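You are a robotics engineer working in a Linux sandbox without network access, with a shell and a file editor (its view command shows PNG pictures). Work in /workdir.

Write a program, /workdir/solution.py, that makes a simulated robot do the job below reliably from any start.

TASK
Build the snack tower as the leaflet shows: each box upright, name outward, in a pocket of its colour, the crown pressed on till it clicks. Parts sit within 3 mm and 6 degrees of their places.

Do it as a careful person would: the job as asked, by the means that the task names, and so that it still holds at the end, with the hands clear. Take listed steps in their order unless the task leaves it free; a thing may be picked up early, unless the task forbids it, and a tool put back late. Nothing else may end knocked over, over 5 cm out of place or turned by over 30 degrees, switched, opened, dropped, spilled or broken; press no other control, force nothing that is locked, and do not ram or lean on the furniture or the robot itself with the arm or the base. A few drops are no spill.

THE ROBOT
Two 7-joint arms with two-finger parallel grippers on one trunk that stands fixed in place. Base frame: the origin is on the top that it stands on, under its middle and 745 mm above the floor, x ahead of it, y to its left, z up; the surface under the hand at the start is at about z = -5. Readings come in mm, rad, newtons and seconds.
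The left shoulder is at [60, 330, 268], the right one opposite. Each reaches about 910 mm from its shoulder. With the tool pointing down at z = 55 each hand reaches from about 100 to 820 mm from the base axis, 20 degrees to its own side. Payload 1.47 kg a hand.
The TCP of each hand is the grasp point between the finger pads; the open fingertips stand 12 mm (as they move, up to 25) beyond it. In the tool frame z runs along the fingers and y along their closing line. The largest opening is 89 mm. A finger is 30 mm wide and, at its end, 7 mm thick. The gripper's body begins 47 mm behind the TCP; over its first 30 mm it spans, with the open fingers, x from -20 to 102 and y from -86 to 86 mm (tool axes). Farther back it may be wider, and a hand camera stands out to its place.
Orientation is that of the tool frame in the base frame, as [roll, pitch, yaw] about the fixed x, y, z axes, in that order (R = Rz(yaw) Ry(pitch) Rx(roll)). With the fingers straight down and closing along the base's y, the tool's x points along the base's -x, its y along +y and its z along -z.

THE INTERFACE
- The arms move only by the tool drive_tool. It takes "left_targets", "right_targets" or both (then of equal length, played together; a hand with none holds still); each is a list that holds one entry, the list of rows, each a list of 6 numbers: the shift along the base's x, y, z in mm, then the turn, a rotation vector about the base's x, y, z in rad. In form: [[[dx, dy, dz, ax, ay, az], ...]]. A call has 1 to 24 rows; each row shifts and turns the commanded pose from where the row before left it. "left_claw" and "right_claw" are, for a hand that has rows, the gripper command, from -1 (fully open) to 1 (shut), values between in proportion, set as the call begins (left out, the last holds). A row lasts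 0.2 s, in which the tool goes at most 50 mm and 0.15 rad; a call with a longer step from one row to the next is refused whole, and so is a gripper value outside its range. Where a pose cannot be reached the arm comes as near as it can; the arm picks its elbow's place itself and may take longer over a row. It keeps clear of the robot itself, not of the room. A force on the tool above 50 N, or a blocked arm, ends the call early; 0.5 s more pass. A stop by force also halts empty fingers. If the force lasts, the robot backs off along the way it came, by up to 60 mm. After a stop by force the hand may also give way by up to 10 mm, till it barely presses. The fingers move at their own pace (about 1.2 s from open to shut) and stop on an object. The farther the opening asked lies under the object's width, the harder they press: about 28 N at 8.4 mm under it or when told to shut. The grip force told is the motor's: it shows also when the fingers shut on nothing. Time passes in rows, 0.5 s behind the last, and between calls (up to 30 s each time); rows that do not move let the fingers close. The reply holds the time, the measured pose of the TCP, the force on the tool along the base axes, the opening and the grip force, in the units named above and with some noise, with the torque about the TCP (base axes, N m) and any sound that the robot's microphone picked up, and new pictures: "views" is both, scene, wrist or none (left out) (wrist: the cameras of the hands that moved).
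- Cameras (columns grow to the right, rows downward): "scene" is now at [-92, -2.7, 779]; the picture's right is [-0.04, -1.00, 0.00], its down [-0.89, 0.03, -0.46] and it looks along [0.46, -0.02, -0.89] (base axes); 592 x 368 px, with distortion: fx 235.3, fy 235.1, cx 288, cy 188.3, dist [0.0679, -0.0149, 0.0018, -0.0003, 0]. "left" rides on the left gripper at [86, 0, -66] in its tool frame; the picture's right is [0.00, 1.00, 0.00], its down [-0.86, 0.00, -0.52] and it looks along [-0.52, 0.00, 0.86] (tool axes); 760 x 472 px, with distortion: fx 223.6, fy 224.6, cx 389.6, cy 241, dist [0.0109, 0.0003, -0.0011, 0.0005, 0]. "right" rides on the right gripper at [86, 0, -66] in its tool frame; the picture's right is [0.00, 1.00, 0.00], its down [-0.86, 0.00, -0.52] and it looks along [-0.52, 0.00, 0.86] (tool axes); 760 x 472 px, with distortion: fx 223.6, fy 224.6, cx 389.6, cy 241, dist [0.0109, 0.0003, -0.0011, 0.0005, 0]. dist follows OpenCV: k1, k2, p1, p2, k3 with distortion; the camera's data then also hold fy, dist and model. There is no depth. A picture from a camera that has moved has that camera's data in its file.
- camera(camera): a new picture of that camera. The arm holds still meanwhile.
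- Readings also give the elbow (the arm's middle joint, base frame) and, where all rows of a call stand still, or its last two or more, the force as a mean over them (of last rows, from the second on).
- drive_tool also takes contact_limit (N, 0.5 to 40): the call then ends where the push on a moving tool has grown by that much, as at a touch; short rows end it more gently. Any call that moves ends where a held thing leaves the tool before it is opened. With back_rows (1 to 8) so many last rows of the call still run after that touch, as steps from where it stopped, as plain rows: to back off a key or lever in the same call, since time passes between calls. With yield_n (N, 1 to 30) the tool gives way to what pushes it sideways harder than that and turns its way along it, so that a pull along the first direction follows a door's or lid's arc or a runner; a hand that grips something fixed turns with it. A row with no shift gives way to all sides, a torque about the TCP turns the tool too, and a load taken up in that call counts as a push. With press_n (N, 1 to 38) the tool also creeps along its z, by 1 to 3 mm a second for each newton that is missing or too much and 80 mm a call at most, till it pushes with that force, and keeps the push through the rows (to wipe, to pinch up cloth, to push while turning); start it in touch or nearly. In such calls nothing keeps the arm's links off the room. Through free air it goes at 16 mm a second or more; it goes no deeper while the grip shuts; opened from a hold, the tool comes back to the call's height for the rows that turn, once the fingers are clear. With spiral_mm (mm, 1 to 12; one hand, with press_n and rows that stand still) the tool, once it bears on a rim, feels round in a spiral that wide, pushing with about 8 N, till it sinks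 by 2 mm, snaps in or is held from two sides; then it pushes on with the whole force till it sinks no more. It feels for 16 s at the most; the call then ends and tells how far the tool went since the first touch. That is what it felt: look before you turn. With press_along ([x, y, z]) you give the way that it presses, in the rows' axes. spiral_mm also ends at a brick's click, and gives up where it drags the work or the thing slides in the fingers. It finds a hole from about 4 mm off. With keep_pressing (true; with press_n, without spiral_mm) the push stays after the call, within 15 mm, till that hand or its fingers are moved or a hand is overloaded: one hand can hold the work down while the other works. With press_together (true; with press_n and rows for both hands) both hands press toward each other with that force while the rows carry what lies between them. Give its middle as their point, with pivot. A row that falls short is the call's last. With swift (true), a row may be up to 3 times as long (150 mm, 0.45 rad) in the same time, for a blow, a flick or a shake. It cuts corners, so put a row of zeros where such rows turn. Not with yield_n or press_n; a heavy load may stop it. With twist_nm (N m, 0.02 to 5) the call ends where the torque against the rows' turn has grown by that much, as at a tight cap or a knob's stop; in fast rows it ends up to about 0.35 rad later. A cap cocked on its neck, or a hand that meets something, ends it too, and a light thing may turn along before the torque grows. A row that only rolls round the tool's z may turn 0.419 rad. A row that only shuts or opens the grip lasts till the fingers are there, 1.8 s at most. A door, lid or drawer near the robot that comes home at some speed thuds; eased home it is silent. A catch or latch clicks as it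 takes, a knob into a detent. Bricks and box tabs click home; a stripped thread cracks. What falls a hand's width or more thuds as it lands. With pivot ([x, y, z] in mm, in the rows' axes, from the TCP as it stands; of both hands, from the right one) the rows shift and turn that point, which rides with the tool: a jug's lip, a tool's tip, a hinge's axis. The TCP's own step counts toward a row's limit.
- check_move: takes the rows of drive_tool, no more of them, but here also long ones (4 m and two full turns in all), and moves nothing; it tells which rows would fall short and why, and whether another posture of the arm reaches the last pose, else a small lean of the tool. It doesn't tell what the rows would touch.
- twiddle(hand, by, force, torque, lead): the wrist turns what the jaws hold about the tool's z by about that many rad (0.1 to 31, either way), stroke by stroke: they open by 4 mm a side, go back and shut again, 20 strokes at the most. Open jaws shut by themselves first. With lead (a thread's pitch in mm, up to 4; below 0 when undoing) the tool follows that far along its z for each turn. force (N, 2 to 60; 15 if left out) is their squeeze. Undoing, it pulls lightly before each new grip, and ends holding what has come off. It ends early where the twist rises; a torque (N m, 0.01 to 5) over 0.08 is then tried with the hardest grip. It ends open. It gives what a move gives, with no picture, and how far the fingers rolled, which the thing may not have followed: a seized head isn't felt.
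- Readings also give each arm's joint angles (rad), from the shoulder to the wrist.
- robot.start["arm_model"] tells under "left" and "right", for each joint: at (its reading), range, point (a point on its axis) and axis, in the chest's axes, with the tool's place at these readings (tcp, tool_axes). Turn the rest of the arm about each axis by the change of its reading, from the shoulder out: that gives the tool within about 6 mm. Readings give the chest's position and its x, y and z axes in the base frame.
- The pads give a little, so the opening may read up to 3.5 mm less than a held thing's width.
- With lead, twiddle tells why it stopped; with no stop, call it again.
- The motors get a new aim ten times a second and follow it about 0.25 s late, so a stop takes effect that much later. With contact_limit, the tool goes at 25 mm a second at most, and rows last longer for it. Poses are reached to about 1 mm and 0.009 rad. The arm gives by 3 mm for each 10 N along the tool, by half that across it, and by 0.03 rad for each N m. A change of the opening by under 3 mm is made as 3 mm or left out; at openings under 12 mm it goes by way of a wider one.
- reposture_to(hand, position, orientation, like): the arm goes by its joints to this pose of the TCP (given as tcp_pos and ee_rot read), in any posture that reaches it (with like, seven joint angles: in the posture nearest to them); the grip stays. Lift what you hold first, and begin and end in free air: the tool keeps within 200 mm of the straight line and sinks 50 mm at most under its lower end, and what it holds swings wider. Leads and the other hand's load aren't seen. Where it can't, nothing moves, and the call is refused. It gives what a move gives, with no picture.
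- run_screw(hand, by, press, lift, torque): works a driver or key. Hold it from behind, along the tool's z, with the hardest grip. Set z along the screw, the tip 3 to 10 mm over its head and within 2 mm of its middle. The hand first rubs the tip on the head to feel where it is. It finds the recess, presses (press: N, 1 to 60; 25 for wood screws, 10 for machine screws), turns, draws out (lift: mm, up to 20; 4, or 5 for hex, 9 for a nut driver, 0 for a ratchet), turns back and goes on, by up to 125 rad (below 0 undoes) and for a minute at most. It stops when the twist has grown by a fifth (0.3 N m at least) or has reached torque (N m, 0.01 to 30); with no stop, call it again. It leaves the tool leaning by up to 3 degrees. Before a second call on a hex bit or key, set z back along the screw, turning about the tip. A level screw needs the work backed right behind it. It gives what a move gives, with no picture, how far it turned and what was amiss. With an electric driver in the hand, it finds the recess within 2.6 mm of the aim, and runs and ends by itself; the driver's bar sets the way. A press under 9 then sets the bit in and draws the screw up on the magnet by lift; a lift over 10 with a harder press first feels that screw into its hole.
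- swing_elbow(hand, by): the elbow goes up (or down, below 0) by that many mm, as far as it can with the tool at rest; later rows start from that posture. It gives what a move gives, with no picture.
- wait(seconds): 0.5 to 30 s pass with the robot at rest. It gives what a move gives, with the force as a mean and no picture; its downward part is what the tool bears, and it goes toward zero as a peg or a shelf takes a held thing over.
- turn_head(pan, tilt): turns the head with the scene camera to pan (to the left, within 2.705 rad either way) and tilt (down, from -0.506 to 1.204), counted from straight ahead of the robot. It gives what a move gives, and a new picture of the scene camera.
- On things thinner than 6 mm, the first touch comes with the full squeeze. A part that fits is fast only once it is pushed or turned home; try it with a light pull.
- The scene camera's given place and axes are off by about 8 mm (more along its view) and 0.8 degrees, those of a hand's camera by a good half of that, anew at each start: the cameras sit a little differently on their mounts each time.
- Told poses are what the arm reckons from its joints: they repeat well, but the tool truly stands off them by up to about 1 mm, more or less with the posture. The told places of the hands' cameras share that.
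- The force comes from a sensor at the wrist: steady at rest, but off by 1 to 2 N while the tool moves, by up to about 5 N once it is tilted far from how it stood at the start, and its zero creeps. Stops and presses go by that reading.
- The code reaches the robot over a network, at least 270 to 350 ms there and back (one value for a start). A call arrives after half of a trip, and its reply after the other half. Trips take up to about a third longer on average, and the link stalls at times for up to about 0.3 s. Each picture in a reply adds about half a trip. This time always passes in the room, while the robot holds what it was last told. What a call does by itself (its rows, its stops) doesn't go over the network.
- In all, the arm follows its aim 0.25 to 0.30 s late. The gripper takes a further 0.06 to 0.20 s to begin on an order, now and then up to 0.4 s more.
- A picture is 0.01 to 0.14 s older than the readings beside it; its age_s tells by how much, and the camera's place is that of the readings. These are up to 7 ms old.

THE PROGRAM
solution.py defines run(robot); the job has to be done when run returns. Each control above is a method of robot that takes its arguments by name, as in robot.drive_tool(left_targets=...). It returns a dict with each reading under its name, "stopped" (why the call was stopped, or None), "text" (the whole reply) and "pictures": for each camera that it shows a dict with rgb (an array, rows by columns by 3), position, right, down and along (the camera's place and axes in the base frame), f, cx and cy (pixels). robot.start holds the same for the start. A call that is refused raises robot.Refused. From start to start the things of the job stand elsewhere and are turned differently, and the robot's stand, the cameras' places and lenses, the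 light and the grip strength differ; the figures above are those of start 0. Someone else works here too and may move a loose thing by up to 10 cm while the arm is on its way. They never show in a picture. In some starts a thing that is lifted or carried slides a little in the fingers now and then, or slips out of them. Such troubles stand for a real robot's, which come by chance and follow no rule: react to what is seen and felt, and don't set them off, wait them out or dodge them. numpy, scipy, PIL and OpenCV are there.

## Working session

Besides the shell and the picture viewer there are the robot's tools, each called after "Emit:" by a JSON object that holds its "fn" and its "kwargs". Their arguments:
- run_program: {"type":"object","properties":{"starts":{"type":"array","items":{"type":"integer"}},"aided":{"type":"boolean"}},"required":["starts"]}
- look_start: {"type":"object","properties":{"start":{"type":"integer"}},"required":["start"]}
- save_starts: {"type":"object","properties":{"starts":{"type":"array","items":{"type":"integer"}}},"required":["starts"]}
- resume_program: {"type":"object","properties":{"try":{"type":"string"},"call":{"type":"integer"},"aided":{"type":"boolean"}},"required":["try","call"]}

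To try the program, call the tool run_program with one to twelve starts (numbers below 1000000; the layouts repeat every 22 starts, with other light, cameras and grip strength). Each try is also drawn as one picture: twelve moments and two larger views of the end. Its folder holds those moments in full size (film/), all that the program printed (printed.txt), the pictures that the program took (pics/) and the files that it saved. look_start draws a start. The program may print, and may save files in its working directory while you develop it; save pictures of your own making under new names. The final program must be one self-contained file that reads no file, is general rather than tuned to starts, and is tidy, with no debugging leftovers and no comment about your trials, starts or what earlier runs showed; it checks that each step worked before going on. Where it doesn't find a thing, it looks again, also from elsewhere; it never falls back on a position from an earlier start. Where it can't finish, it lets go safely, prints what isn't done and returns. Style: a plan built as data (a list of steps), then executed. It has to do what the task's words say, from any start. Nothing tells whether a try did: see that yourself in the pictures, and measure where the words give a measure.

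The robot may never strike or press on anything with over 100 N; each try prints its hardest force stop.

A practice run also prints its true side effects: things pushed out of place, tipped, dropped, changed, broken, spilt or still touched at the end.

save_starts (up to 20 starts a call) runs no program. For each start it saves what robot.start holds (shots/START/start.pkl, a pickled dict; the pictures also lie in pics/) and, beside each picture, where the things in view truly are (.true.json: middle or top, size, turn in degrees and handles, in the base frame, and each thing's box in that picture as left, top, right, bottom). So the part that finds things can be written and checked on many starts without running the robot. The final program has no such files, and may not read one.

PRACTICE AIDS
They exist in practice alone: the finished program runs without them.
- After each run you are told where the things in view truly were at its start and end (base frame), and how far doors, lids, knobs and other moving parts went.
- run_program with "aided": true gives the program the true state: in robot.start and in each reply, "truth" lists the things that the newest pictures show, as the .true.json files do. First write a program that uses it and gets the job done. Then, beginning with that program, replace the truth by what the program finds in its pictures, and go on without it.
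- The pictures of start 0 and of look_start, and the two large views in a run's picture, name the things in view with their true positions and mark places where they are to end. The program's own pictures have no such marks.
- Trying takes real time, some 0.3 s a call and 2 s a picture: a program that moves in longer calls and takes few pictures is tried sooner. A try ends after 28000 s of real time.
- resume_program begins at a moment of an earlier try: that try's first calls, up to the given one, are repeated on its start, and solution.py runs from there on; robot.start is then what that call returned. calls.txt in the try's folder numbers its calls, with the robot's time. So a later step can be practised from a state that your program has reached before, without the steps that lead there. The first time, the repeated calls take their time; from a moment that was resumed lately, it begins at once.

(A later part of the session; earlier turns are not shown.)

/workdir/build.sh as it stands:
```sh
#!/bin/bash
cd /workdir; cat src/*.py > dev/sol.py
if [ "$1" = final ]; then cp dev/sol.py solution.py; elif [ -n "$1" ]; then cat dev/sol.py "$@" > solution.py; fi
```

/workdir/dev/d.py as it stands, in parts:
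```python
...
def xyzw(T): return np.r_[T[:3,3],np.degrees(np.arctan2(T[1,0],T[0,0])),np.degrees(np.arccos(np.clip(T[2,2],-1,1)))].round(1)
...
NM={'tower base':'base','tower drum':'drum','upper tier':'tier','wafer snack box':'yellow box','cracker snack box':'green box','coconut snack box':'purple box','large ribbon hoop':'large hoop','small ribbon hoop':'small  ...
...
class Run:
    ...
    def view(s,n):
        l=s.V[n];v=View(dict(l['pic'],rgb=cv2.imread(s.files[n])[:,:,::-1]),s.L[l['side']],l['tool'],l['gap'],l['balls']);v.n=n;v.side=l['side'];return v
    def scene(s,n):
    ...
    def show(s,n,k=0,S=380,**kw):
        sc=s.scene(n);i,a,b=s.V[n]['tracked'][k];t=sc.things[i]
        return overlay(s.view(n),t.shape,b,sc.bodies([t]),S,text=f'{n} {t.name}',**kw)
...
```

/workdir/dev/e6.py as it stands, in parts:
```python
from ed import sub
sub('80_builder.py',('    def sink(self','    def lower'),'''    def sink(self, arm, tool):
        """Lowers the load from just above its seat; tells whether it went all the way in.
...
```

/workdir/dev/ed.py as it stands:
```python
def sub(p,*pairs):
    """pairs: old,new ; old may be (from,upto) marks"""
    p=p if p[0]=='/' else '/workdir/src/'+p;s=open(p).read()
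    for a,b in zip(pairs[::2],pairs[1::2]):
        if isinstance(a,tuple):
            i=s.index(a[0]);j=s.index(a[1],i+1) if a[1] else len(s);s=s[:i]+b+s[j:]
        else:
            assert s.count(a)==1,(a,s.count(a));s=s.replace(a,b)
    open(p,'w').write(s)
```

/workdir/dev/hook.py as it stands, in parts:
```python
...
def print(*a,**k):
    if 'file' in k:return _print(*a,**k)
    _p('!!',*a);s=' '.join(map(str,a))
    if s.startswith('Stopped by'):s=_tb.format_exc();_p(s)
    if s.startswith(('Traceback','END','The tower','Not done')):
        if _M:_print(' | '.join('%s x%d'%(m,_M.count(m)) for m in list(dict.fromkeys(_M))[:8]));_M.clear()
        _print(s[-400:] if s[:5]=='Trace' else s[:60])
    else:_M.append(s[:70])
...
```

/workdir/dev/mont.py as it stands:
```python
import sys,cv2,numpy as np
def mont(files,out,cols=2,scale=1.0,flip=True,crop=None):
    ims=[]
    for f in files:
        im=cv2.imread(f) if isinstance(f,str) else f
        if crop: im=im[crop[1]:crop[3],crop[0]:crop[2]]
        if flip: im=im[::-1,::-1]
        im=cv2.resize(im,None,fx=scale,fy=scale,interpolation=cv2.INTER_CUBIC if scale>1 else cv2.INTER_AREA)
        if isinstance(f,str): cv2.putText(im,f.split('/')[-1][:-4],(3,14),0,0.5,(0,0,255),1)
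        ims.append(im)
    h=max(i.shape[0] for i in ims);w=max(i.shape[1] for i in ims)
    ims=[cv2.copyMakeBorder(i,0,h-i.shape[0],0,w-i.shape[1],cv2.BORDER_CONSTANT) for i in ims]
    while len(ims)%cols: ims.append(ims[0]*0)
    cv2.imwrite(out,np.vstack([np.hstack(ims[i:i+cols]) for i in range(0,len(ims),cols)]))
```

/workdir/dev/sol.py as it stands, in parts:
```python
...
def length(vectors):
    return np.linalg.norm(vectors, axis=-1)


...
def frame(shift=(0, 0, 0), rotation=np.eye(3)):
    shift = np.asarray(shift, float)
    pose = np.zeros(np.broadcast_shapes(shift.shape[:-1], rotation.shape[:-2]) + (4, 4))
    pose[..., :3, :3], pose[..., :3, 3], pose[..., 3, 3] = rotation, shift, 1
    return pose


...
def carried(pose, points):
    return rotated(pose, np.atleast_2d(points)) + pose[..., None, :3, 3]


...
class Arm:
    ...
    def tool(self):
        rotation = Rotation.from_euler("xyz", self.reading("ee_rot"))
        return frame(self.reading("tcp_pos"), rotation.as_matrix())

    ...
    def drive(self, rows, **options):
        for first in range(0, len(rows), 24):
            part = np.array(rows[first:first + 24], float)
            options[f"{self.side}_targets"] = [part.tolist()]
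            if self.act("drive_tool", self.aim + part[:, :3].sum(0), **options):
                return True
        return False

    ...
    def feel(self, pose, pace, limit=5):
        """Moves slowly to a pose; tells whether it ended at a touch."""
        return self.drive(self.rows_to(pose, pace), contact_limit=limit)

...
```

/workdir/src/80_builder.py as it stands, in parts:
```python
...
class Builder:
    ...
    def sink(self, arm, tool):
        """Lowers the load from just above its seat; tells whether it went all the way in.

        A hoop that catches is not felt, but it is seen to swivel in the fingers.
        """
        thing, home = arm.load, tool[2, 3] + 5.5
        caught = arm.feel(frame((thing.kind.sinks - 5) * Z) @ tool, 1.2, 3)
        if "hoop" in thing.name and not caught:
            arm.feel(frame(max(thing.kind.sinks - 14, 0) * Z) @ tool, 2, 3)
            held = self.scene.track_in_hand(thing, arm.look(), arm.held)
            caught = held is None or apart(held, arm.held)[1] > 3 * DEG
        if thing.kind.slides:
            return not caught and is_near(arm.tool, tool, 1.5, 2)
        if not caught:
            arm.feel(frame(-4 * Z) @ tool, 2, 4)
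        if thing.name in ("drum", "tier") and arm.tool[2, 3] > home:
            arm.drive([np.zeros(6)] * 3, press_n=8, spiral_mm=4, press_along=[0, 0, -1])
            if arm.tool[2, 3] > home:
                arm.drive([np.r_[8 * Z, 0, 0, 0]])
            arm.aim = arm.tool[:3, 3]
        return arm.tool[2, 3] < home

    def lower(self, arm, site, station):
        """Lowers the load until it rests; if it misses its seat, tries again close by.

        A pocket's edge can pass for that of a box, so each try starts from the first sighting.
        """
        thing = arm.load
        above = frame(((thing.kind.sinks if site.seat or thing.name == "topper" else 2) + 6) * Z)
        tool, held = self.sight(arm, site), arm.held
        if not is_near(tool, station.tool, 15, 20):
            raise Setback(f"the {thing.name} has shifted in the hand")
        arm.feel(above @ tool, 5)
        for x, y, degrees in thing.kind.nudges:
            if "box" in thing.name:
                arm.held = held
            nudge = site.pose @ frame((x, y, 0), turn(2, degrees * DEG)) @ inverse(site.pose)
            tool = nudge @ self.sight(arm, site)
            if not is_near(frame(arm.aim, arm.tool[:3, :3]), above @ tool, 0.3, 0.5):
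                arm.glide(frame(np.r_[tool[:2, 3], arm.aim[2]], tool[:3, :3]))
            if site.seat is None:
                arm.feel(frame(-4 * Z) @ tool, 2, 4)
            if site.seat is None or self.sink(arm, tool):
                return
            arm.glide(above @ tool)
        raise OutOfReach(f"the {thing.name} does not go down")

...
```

```bash
cd /workdir/dev && python - <<'E'
from ed import sub
sub('80_builder.py',('        if thing.name in ("drum", "tier") and arm.tool[2, 3] > home:','    def lower(self'),'''        is_pegged = thing.name in ("drum", "tier")
        if is_pegged and arm.tool[2, 3] > home:
            arm.feel(frame(-4 * Z) @ tool, 1.2, 10)
        if is_pegged and arm.tool[2, 3] > home:
            arm.drive([np.zeros(6)] * 3, press_n=8, spiral_mm=4, press_along=[0, 0, -1])
            if arm.tool[2, 3] > home:
                arm.drive([np.r_[8 * Z, 0, 0, 0]])
            arm.aim = arm.tool[:3, 3]
        return arm.tool[2, 3] < home

''')
E
cd ..; ./build.sh dev/hook.py; cd runs; grep -B6 -A8 "tier is no longer" 036_start102/trace.txt | cut -c1-170; grep -A70 "yellow box slipped" 036_start111/trace.txt | grep -v "track base" | cut -c1-150 | head -48
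```

```text
   feel (1.2, 3) True [-0.1 -2.  11.2 -0.   0.  -0.1] [-0.6 -0.2  0.7]
   track purple box [103] OK m0.99 q0.22 s0.86 w2002 n53 [ 0.2 -0.   0.4  0.   0.2 -0. ]
   track tier [103] OK m0.80 q0.18 s0.70 w387 n58 [ 2.2  0.6  0.   0.  -0.  -1. ] off [-0.5  3.  -0.8  0.   0.   1.8]
   feel (1.2, 3) True [-0.1 -1.2 11.3  0.2 -0.1 -0.2] [-0.5 -0.3  0.6]
   track purple box [104] OK m1.02 q0.33 s0.82 w2100 n53 [-0.2 -0.   0.6 -0.   0.3 -0. ]
   track tier [104] LOST m0.72 q0.10 s0.66 w395 n59 [ 0.3 -0.3 -0.6  0.   0.  -0.3] off [-0.5  3.  -0.8  0.   0.   1.8]
!! fit purple box: the tier is no longer where it was
   track purple box [105] OK m1.73 q1.20 s1.01 w2205 n53 [ 9.1 -0.  12.6 -0.   7.8  0. ]
   feel (5,) False [ 0.5  0.2 -1.4 -0.2  0.4 -0. ] [-0.5  0.2 -0.6]
   track purple box [106] OK m1.62 q1.10 s0.96 w2133 n53 [ 0.4  0.  -1.3  0.  -0.5  0. ]
   feel (2, 4) True [ 0.6 -0.3  2.6  0.2  0.1  0.4] [-0.4  0.4  0.2]
   track purple box [107] OK m1.88 q1.22 s1.14 w1640 n101 [ 1.   0.1 -1.  -0.   0.  -0.2]
   POSTURE 399 [-0.11, 0.02, 0.52, 1.59, 0.06, 1.59, -1.06] [0.14, 0.02, 0.27, 1.59, 0.07, 1.59, -1.07]
   track base [108, 109] OK m1.20 q0.65 s0.81 w10986 n669 [-0.2  0.1  0.3  0.  -0.  -0. ]
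MOVE call 413 t855 purple box left 180 c5 w42 g2 lean 0/0 [ 164.1 -150.8   -7.9] [ 303.8 -233.4   90. ]
!! fit yellow box: the yellow box slipped out of the hand
MOVE call 109 t272 yellow box left 90 c1 w18 g0 lean 0/0 [ 373.8 -123.1   -1.5] [ 252.3 -270.5   12.7]
   track yellow box [36] OK m2.00 q1.23 s1.26 w1094 n90 [ 0.1 -0.2  0.   0.  -0.  -0.4]
   track yellow box [37] OK m1.98 q1.23 s1.24 w1138 n93 [ 0.2  0.1 -0.1  0.  -0.   0.4]
   feel (5,) False [ 0.2 -0.   0.3  0.2 -0.2 -0. ] [0.1 0.  0.3]
   held gap 15.6 F 11.2 [-0.1  0.   0.4  0.   0.   0. ]
   track yellow box [38] OK m2.03 q1.23 s1.29 w1036 n24 [-0.8 -0.  -0.1  0.  -0.2  0. ]
   feel (5,) False [-0.5  0.4 -0.1 -0.3  0.3 -0.3] [ 0.  -0.1  0.1]
   track yellow box [39] OK m1.96 q1.22 s1.23 w887 n24 [-1.   0.  -0.2  0.  -0.2  0. ]
   feel (1.2, 3) False [-0.  -0.2  0.4 -0.1 -0.   0.2] [-0.2 -1.   0.1]
   feel (2, 4) True [ 0.6 -0.3  3.5  0.  -0.2  0.2] [-0.2 -1.2  0.8]
   track yellow box [40] OK m1.83 q1.23 s1.09 w1112 n83 [-0.5  0.1  0.5  0.   0.   1. ]
MOVE call 131 t328 yellow box right 270 c6 w18 g0 lean 15/15 [ 550.3 -264.3   -1.6] [ 388.  -269.2   12.7]
   track yellow box [41] OK m1.85 q1.22 s1.11 w961 n63 [-0.2 -0.1 -0.1 -0.4 -0.   1.5]
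   track yellow box [42] OK m1.97 q1.23 s1.23 w1030 n75 [ 0.1  0.2  0.2  0.3 -0.  -1.2]
   feel (5,) False [-0.1  0.6  0.4  0.1 -0.   0.1] [-0.7 -0.2  0.3]
   held gap 16.1 F 11.4 [0.2 0.  0.2 0.  0.  0. ]
   track yellow box [43] OK m2.05 q1.21 s1.32 w799 n24 [ 0.1 -0.   0.1 -0.   0.   0. ]
   feel (5,) False [-0.5 -0.2 -0.5  0.  -0.  -0. ] [-0.5  0.1  0.6]
   track yellow box [44] OK m2.06 q1.22 s1.33 w716 n24 [ 0.2  0.  -0.2 -0.  -0.   0. ]
   feel (1.2, 3) False [-0.2  0.3 -0.7  0.1  0.1  0.1] [-0.7 -0.2  0.1]
   feel (2, 4) True [-0.5 -0.3  3.6 -0.3  0.3 -0.3] [-0.8  0.2  0.7]
   track yellow box [45] OK m1.80 q1.23 s1.06 w1031 n55 [-0.9 -0.1  0.1 -0.3 -0.   1.1]
MOVE call 155 t379 yellow box right RELAY c3 w42 g2 lean 0/0 [ 494.3 -150.9    7.4] [ 344.  -428.5    7.5]
   track yellow box [46] OK m1.82 q1.10 s1.16 w3032 n88 [-0.3 -0.1  1.1  0.3 -0.8 -0.1]
   track yellow box [47] OK m1.97 q1.16 s1.27 w3005 n102 [ 0.3  0.1 -0.8 -0.2  0.8  0.1]
   feel (5,) False [-0.1  0.  -0.5 -0.3 -0.1  0.1] [-0.9  0.   0.3]
   held gap 40.0 F 12.0 [0.2 0.  0.4 0.  0.  0. ]
   track yellow box [48] OK m1.88 q1.15 s1.19 w2790 n53 [-0.4 -0.   0.9 -0.  -0.5 -0. ]
   feel (5,) False [ 0.1  0.1  1.   0.1 -0.   0. ] [-0.9 -0.1  0.2]
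   track yellow box [49] OK m1.96 q1.18 s1.25 w2582 n53 [-0.6 -0.   1.2  0.  -0.7  0. ]
   feel (2, 4) False [ 0.6 -0.2  2.7 -0.  -0.1 -0. ] [-0.7  0.   2.9]
   track yellow box [50] OK m1.78 q1.12 s1.11 w2962 n88 [-0.3  0.8  1.7  0.1 -0.2  0.3]
MOVE call 173 t423 yellow box right 180 c15 w42 g2 lean 30/60 [ 344.8 -428.9    7.4] [ 321.4 -337.8   12.3]
   track yellow box [51] OK m1.86 q0.90 s1.32 w2765 n74 [-1.  -0.1  1.7  0.3 -2.1  0. ]
   track yellow box [52] OK m1.90 q1.02 s1.29 w3035 n75 [-0.2 -0.2  0.7  0.6 -0.9  0.4]
   feel (5,) False [-0.1  0.3 -0.3  0.1 -0.3  0.3] [-0.9  0.6  0.4]
   held gap 39.6 F 10.0 [-0.1  0.   0.4  0.   0.   0. ]
   track yellow box [53] OK m1.84 q1.15 s1.14 w2949 n40 [ 0.4 -0.  -1.2  0.   0.6 -0. ]
   feel (5,) False [ 0.3 -1.1 -0.1  0.2 -0.1  0.1] [-0.4  0.7  0.6]
   track yellow box [54] OK m1.91 q1.15 s1.23 w2798 n40 [ 0.4  0.  -1.2 -0.   0.3 -0. ]
   feel (1.2, 3) True [ 0.5 -0.8  3.3 -0.2  0.1 -0. ] [-1.3  0.1  0.4]
   track yellow box [55] OK m1.92 q1.15 s1.23 w2731 n40 [ 0.6 -0.  -1.1  0.   0.4  0. ]
   feel (1.2, 3) True [ 0.6 -1.3  3.4 -0.2 -0.  -0. ] [-0.5  0.   0.2]
   track yellow box [56] OK m1.90 q1.14 s1.22 w2876 n40 [ 0.3  0.  -1.4  0.   0.3 -0. ]
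   feel (1.2, 3) True [ 0.6 -0.8  3.3 -0.2  0.   0. ] [-1.1  0.   0.5]
   track yellow box [57] OK m1.89 q1.10 s1.23 w3123 n40 [ 0.5  0.  -1.2 -0.   0.6 -0. ]
   feel (1.2, 3) True [ 0.9 -1.   3.2 -0.2 -0.   0.1] [-1.1  0.3  0.8]
```

```bash
cd /workdir/dev && cat t76.py; cat > t81.py <<'E'
from d import *
ims=[]
for r,ns in (('036_start102',(99,100,101,104)),('034_start78',(103,104)),('036_start111',(53,54))):
    R=Run(r)
    for n in ns:
        sc=R.scene(n);i,a,b=R.V[n]['tracked'][0];t=sc.things[i];v=R.view(n)
        tr=[x for x in R.V[n]['truth'] if NM.get(x['name'])==t.name];mid=carried(b,t.shape.points).mean(0)
        x=min(tr,key=lambda x:length(x['centre']-mid))
        print(r,n,R.V[n]['by'],((x['centre']-mid)@v.tool[:3,:3]).round(1),x.get('tilt'),x['yaw'],xyzw(b))
        ims.append(R.show(n,0,S=380,r=130))
mont(ims,'/tmp/a.png',4,flip=False)
E
OMP_NUM_THREADS=1 python t81.py; grep -B22 "tier is no longer" ../runs/036_start102/trace.txt | head -16 | cut -c1-150
```

```text
# in-hand box tracking against truth
from d import *
tot=0;bad=[];moved=0
for d in sorted(glob.glob(f'/workdir/runs/{sys.argv[1]}')):
    R=Run(d.split('/')[-1])
    for n,l in enumerate(R.V):
        if l['by']!='sight' or (d.endswith('33_start71') and 48<n<64):continue
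        a=l['state']['arms'][l['side']];
        if l['state']['things'][a['load']]['name'][-3:]!='box':continue
        sc=R.scene(n);t=sc.things[a['load']];v=R.view(n);h=t.shape.points[:,2].max()/2
        for k in range(3):
            H=sc.track_in_hand(t,v,a['held']);tot+=1
            if H is a['held']:continue
            moved+=1
            if H is None:bad.append((d[-2:],n,None));continue
            c=carried(v.tool@H,h*Z)[0];c0=carried(v.tool@a['held'],h*Z)[0]
            T=min(l['truth'],key=lambda x:length(np.array(x['centre'])-c))
            bad.append((d[-2:],n,round(apart(H,a['held'])[1]/DEG,1),round(length((c0-T['centre'])[:2]),1),round(length((c-T['centre'])[:2]),1)))
print(tot,moved);print(' '.join('/'.join(map(str,b)) for b in bad))
036_start102 99 approach [-1.2 -0.7  2. ] 0 -84.0 [ 163.7 -151.5   -5.9  -84.6    0. ]
036_start102 100 approach [-0.7 -0.8  0.7] 0 -84.0 [ 164.2 -151.3   -7.3  -84.4    0. ]
036_start102 101 sight [ 5.1 -0.  11.6] 6 170.0 [ 303.  -239.9  206.7  170.3    1.6]
036_start102 104 sight [ 5.6  0.1 11.4] 8 171.0 [ 304.  -234.6  113.3  171.5    0.5]
034_start78 103 approach [-1.1 -0.1  0.9] 0 -146.0 [ 290.4   23.    -2.1 -146.4    0. ]
034_start78 104 sight [-2.2  0.4  8.8] 1 92.0 [ 341.4 -304.3  210.3   92.4    9.6]
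036_start111 53 sight [ 0.8 -0.  -1.4] 3 1.0 [ 321.9 -338.9  127.5    0.6    0.8]
036_start111 54 sight [ 0.5  0.1 -1.5] 3 1.0 [ 321.1 -340.4   36.2    0.8    0.1]
   track purple box [97] OK m1.96 q1.29 s1.19 w1668 n53 [ 0.5  0.   1.1 -0.   1.   0. ]
   track tier [97] OK m1.27 q0.75 s0.82 w1042 n134 [ 0.1 -0.1 -0.6 -0.  -0.  -0.2] off [-1.1  0.3 -0.   0.   0.  -0.2]
   feel (1.2, 3) False [-0.  -0.4 -0.1  0.1 -0.1  0.2] [-0.7  0.  -0.6]
   feel (2, 4) True [ 0.2 -0.7  3.6 -0.4  0.2 -0.3] [-0.6 -0.2  0.3]
   track tier [98] OK m1.43 q0.80 s0.95 w1253 n271 [ 0.3 -0.2  0.8  0.  -0.  -0.8] off [-1.4  0.1 -0.8  0.   0.   0.6]
   track purple box [98] OK m1.70 q1.06 s1.07 w1326 n84 [ 1.3  0.1 -1.1 -0.   0.   0.4]
MOVE call 364 t755 purple box left 180 c5 w42 g2 lean 0/0 [ 165.5 -151.2   -7. ] [ 303.5 -236.3   90.3]
   track purple box [99] OK m1.88 q1.26 s1.12 w1621 n101 [ 1.8 -0.1 -1.1 -0.   0.   0.1]
   track purple box [100] OK m1.98 q1.28 s1.21 w1960 n101 [-0.5  0.1  1.4 -0.   0.  -0.1]
   feel (5,) False [ 0.4  0.2  0.4  0.1 -0.1  0.2] [-0.3 -0.3 -0.3]
   held gap 41.2 F 16.4 [0.4 0.  0.8 0.  0.  0. ]
   track purple box [101] OK m1.08 q0.22 s0.95 w1777 n53 [-3.9  0.  -2.4 -0.  -1.4  0. ]
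   track tier [101] OK m1.25 q0.86 s0.73 w1861 n270 [-1.   0.4  1.4  0.  -0.   0.1] off [-1.  -0.9 -2.2  0.   0.   0.5]
   feel (5,) False [-0.4 -1.6  1.8 -0.1 -0.2  0.2] [-0.8  0.7  3.2]
   track purple box [102] OK m0.95 q0.19 s0.84 w2075 n53 [ 0.1  0.   0.3  0.   0.3 -0. ]
   track tier [102] OK m0.90 q0.24 s0.76 w401 n58 [ 1.7 -0.  -1.3  0.   0.  -0.3] off [-1.   0.8 -0.8  0.   0.   0.8]
```

View /tmp/a.png

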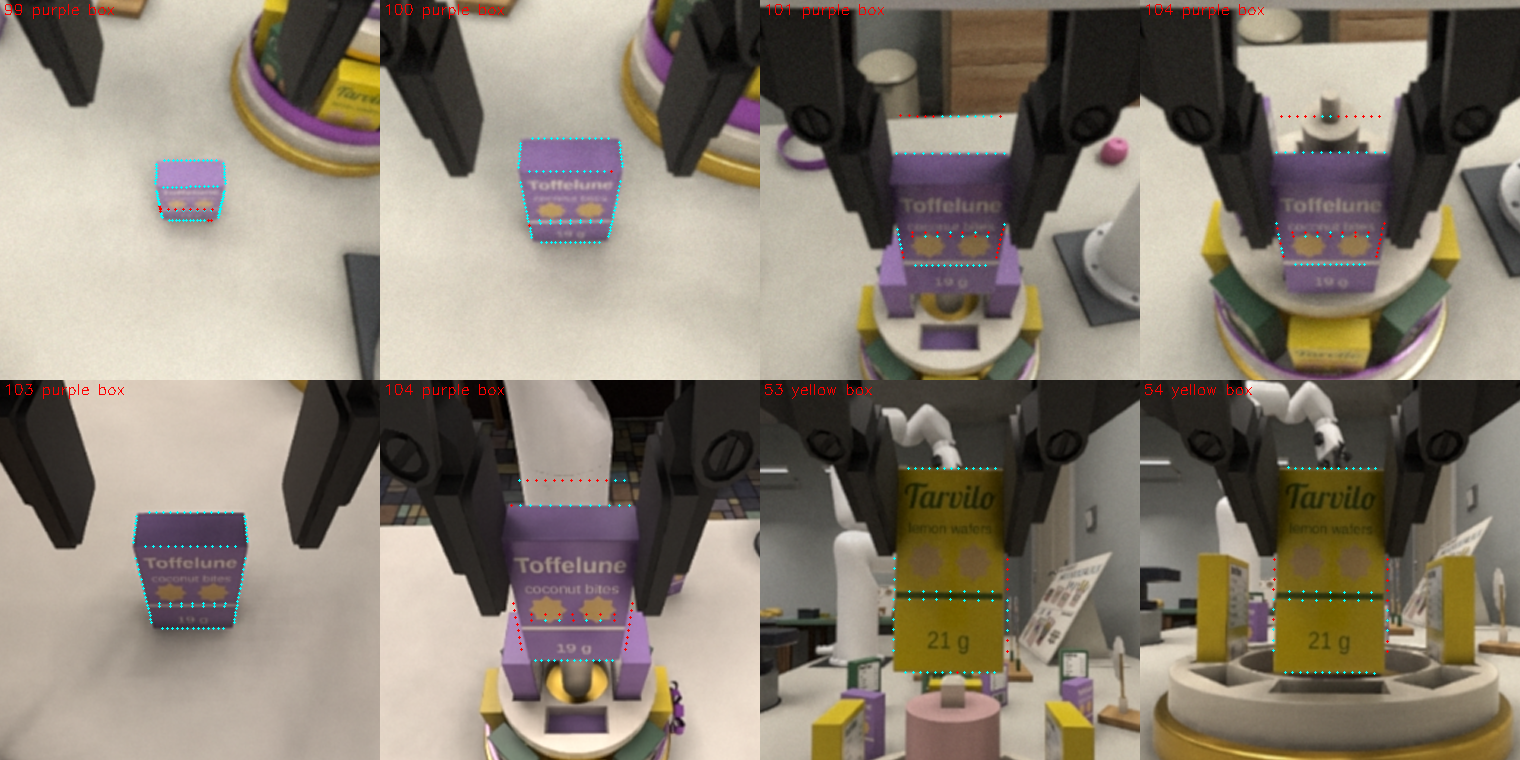

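```bash
cd /workdir && wc -l src/* && cat build.sh
```

```text
    18 src/00_head.py
    30 src/05_plan.py
    83 src/10_math.py
   288 src/20_shapes.py
   116 src/25_kinematics.py
   235 src/30_views.py
    59 src/35_calib.py
   112 src/37_colour.py
   139 src/40_kinds.py
    52 src/48_stereo.py
   418 src/50_scene.py
   338 src/60_planner.py
   159 src/70_arms.py
   418 src/80_builder.py
  2465 total
#!/bin/bash
cd /workdir; cat src/*.py > dev/sol.py
if [ "$1" = final ]; then cp dev/sol.py solution.py; elif [ -n "$1" ]; then cat dev/sol.py "$@" > solution.py; fi
```

```bash
cd /workdir && grep -n "def \|^class " src/50_scene.py src/80_builder.py
```

```text
src/50_scene.py:8:class Thing:
src/50_scene.py:11:    def __init__(self, kind):
src/50_scene.py:17:    def play(self):
src/50_scene.py:23:class Finding(namedtuple("Finding", "pose quality support weight count")):
src/50_scene.py:27:    def merit(self):
src/50_scene.py:31:    def is_credible(self):
src/50_scene.py:35:class Scene:
src/50_scene.py:42:    def __init__(self):
src/50_scene.py:48:    def named(self, name):
src/50_scene.py:51:    def the(self, name):
src/50_scene.py:54:    def known(self, but=()):
src/50_scene.py:57:    def bodies(self, but=()):
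src/50_scene.py:60:    def points(self, but=()):
src/50_scene.py:64:    def floor_plan(self, but):
src/50_scene.py:68:    def move(self, thing, pose):
src/50_scene.py:75:    def forget(self, thing):
src/50_scene.py:82:    def family(self, thing):
src/50_scene.py:87:    def unit_of(self, thing):
src/50_scene.py:91:    def is_on_tower(self, thing):
src/50_scene.py:95:    def depth_in_table(self, thing, pose):
src/50_scene.py:98:    def outline(self, thing):
src/50_scene.py:102:    def unexplained(self, views, but=()):
src/50_scene.py:110:    def shown_match(self, thing, pictures, pose):
src/50_scene.py:120:    def judge(self, thing, pictures, pose, freedom):
src/50_scene.py:130:    def track(self, thing, views, freedom=None, facing=False):
src/50_scene.py:148:    def track_in_hand(self, thing, view, held):
src/50_scene.py:163:    def review(self, view, but):
src/50_scene.py:177:    def settle(self, thing, seat):
src/50_scene.py:182:    def find_tower(self, views):
src/50_scene.py:201:    def check_seats(self, under, views):
src/50_scene.py:215:    def face(self, thing, pictures, pose):
src/50_scene.py:236:    def examine(self, thing, pictures, pose, freedom):
src/50_scene.py:250:    def seek(self, thing, pictures, spots, count, may_have_fallen):
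src/50_scene.py:269:    def detect(self, name, views, spots, may_have_fallen=False):
src/50_scene.py:286:    def unclutter(self, points):
src/50_scene.py:290:    def fence_in(self, thing):
src/50_scene.py:294:    def free_seats(self, step):
src/50_scene.py:298:    def open_seats(self, thing):
src/50_scene.py:304:    def doubtful_points(self):
src/50_scene.py:309:    def ground_under(self, point):
src/50_scene.py:315:    def find_in_seats(self, thing, views):
src/50_scene.py:323:    def search(self, thing, views, spots):
src/50_scene.py:336:    def calibrate(self, views):
src/50_scene.py:353:    def refine(self, views):
src/50_scene.py:362:    def read_survey(self, views):
src/50_scene.py:389:    def map_table(self):
src/50_scene.py:396:    def seat_pose(self, seat):
src/50_scene.py:403:    def spots(self, near=None):
src/50_scene.py:407:    def find_topper(self, views):
src/80_builder.py:11:class Builder:
src/80_builder.py:14:    def __init__(self, robot):
src/80_builder.py:21:    def travel(self, arm, joints):
src/80_builder.py:42:    def park(self, arm):
src/80_builder.py:46:    def view_from(self, side, joints):
src/80_builder.py:53:    def survey_views(self, paired):
src/80_builder.py:69:    def views_around(self, point, sides=SIDES):
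src/80_builder.py:79:    def view_tower(self, part):
src/80_builder.py:87:    def find(self, thing):
src/80_builder.py:101:    def visit(self, arm, station):
src/80_builder.py:112:    def arm_for(self, move):
src/80_builder.py:118:    def approach(self, arm, move):
src/80_builder.py:140:    def take(self, arm, move):
src/80_builder.py:158:    def sight(self, arm, site):
src/80_builder.py:170:    def check_site(self, seat, view):
src/80_builder.py:176:    def sink(self, arm, tool):
src/80_builder.py:201:    def lower(self, arm, site, station):
src/80_builder.py:226:    def let_go(self, arm, site, station):
src/80_builder.py:244:    def put(self, arm, site, station):
src/80_builder.py:249:    def carry(self, move):
src/80_builder.py:257:    def shove(self, arm, move):
src/80_builder.py:267:    def slide(self, move, lift):
src/80_builder.py:279:    def set_aside(self, arm):
src/80_builder.py:291:    def empty_hands(self):
src/80_builder.py:297:    def recover(self):
src/80_builder.py:311:    def survey(self, step):
src/80_builder.py:320:    def stand(self, step):
src/80_builder.py:327:    def fit(self, step):
src/80_builder.py:340:    def inspect(self, step):
src/80_builder.py:346:    def centre(self, step):
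src/80_builder.py:359:    def press(self, step):
src/80_builder.py:381:    def do(self, step):
src/80_builder.py:394:    def retire(self):
src/80_builder.py:408:def run(robot):
```

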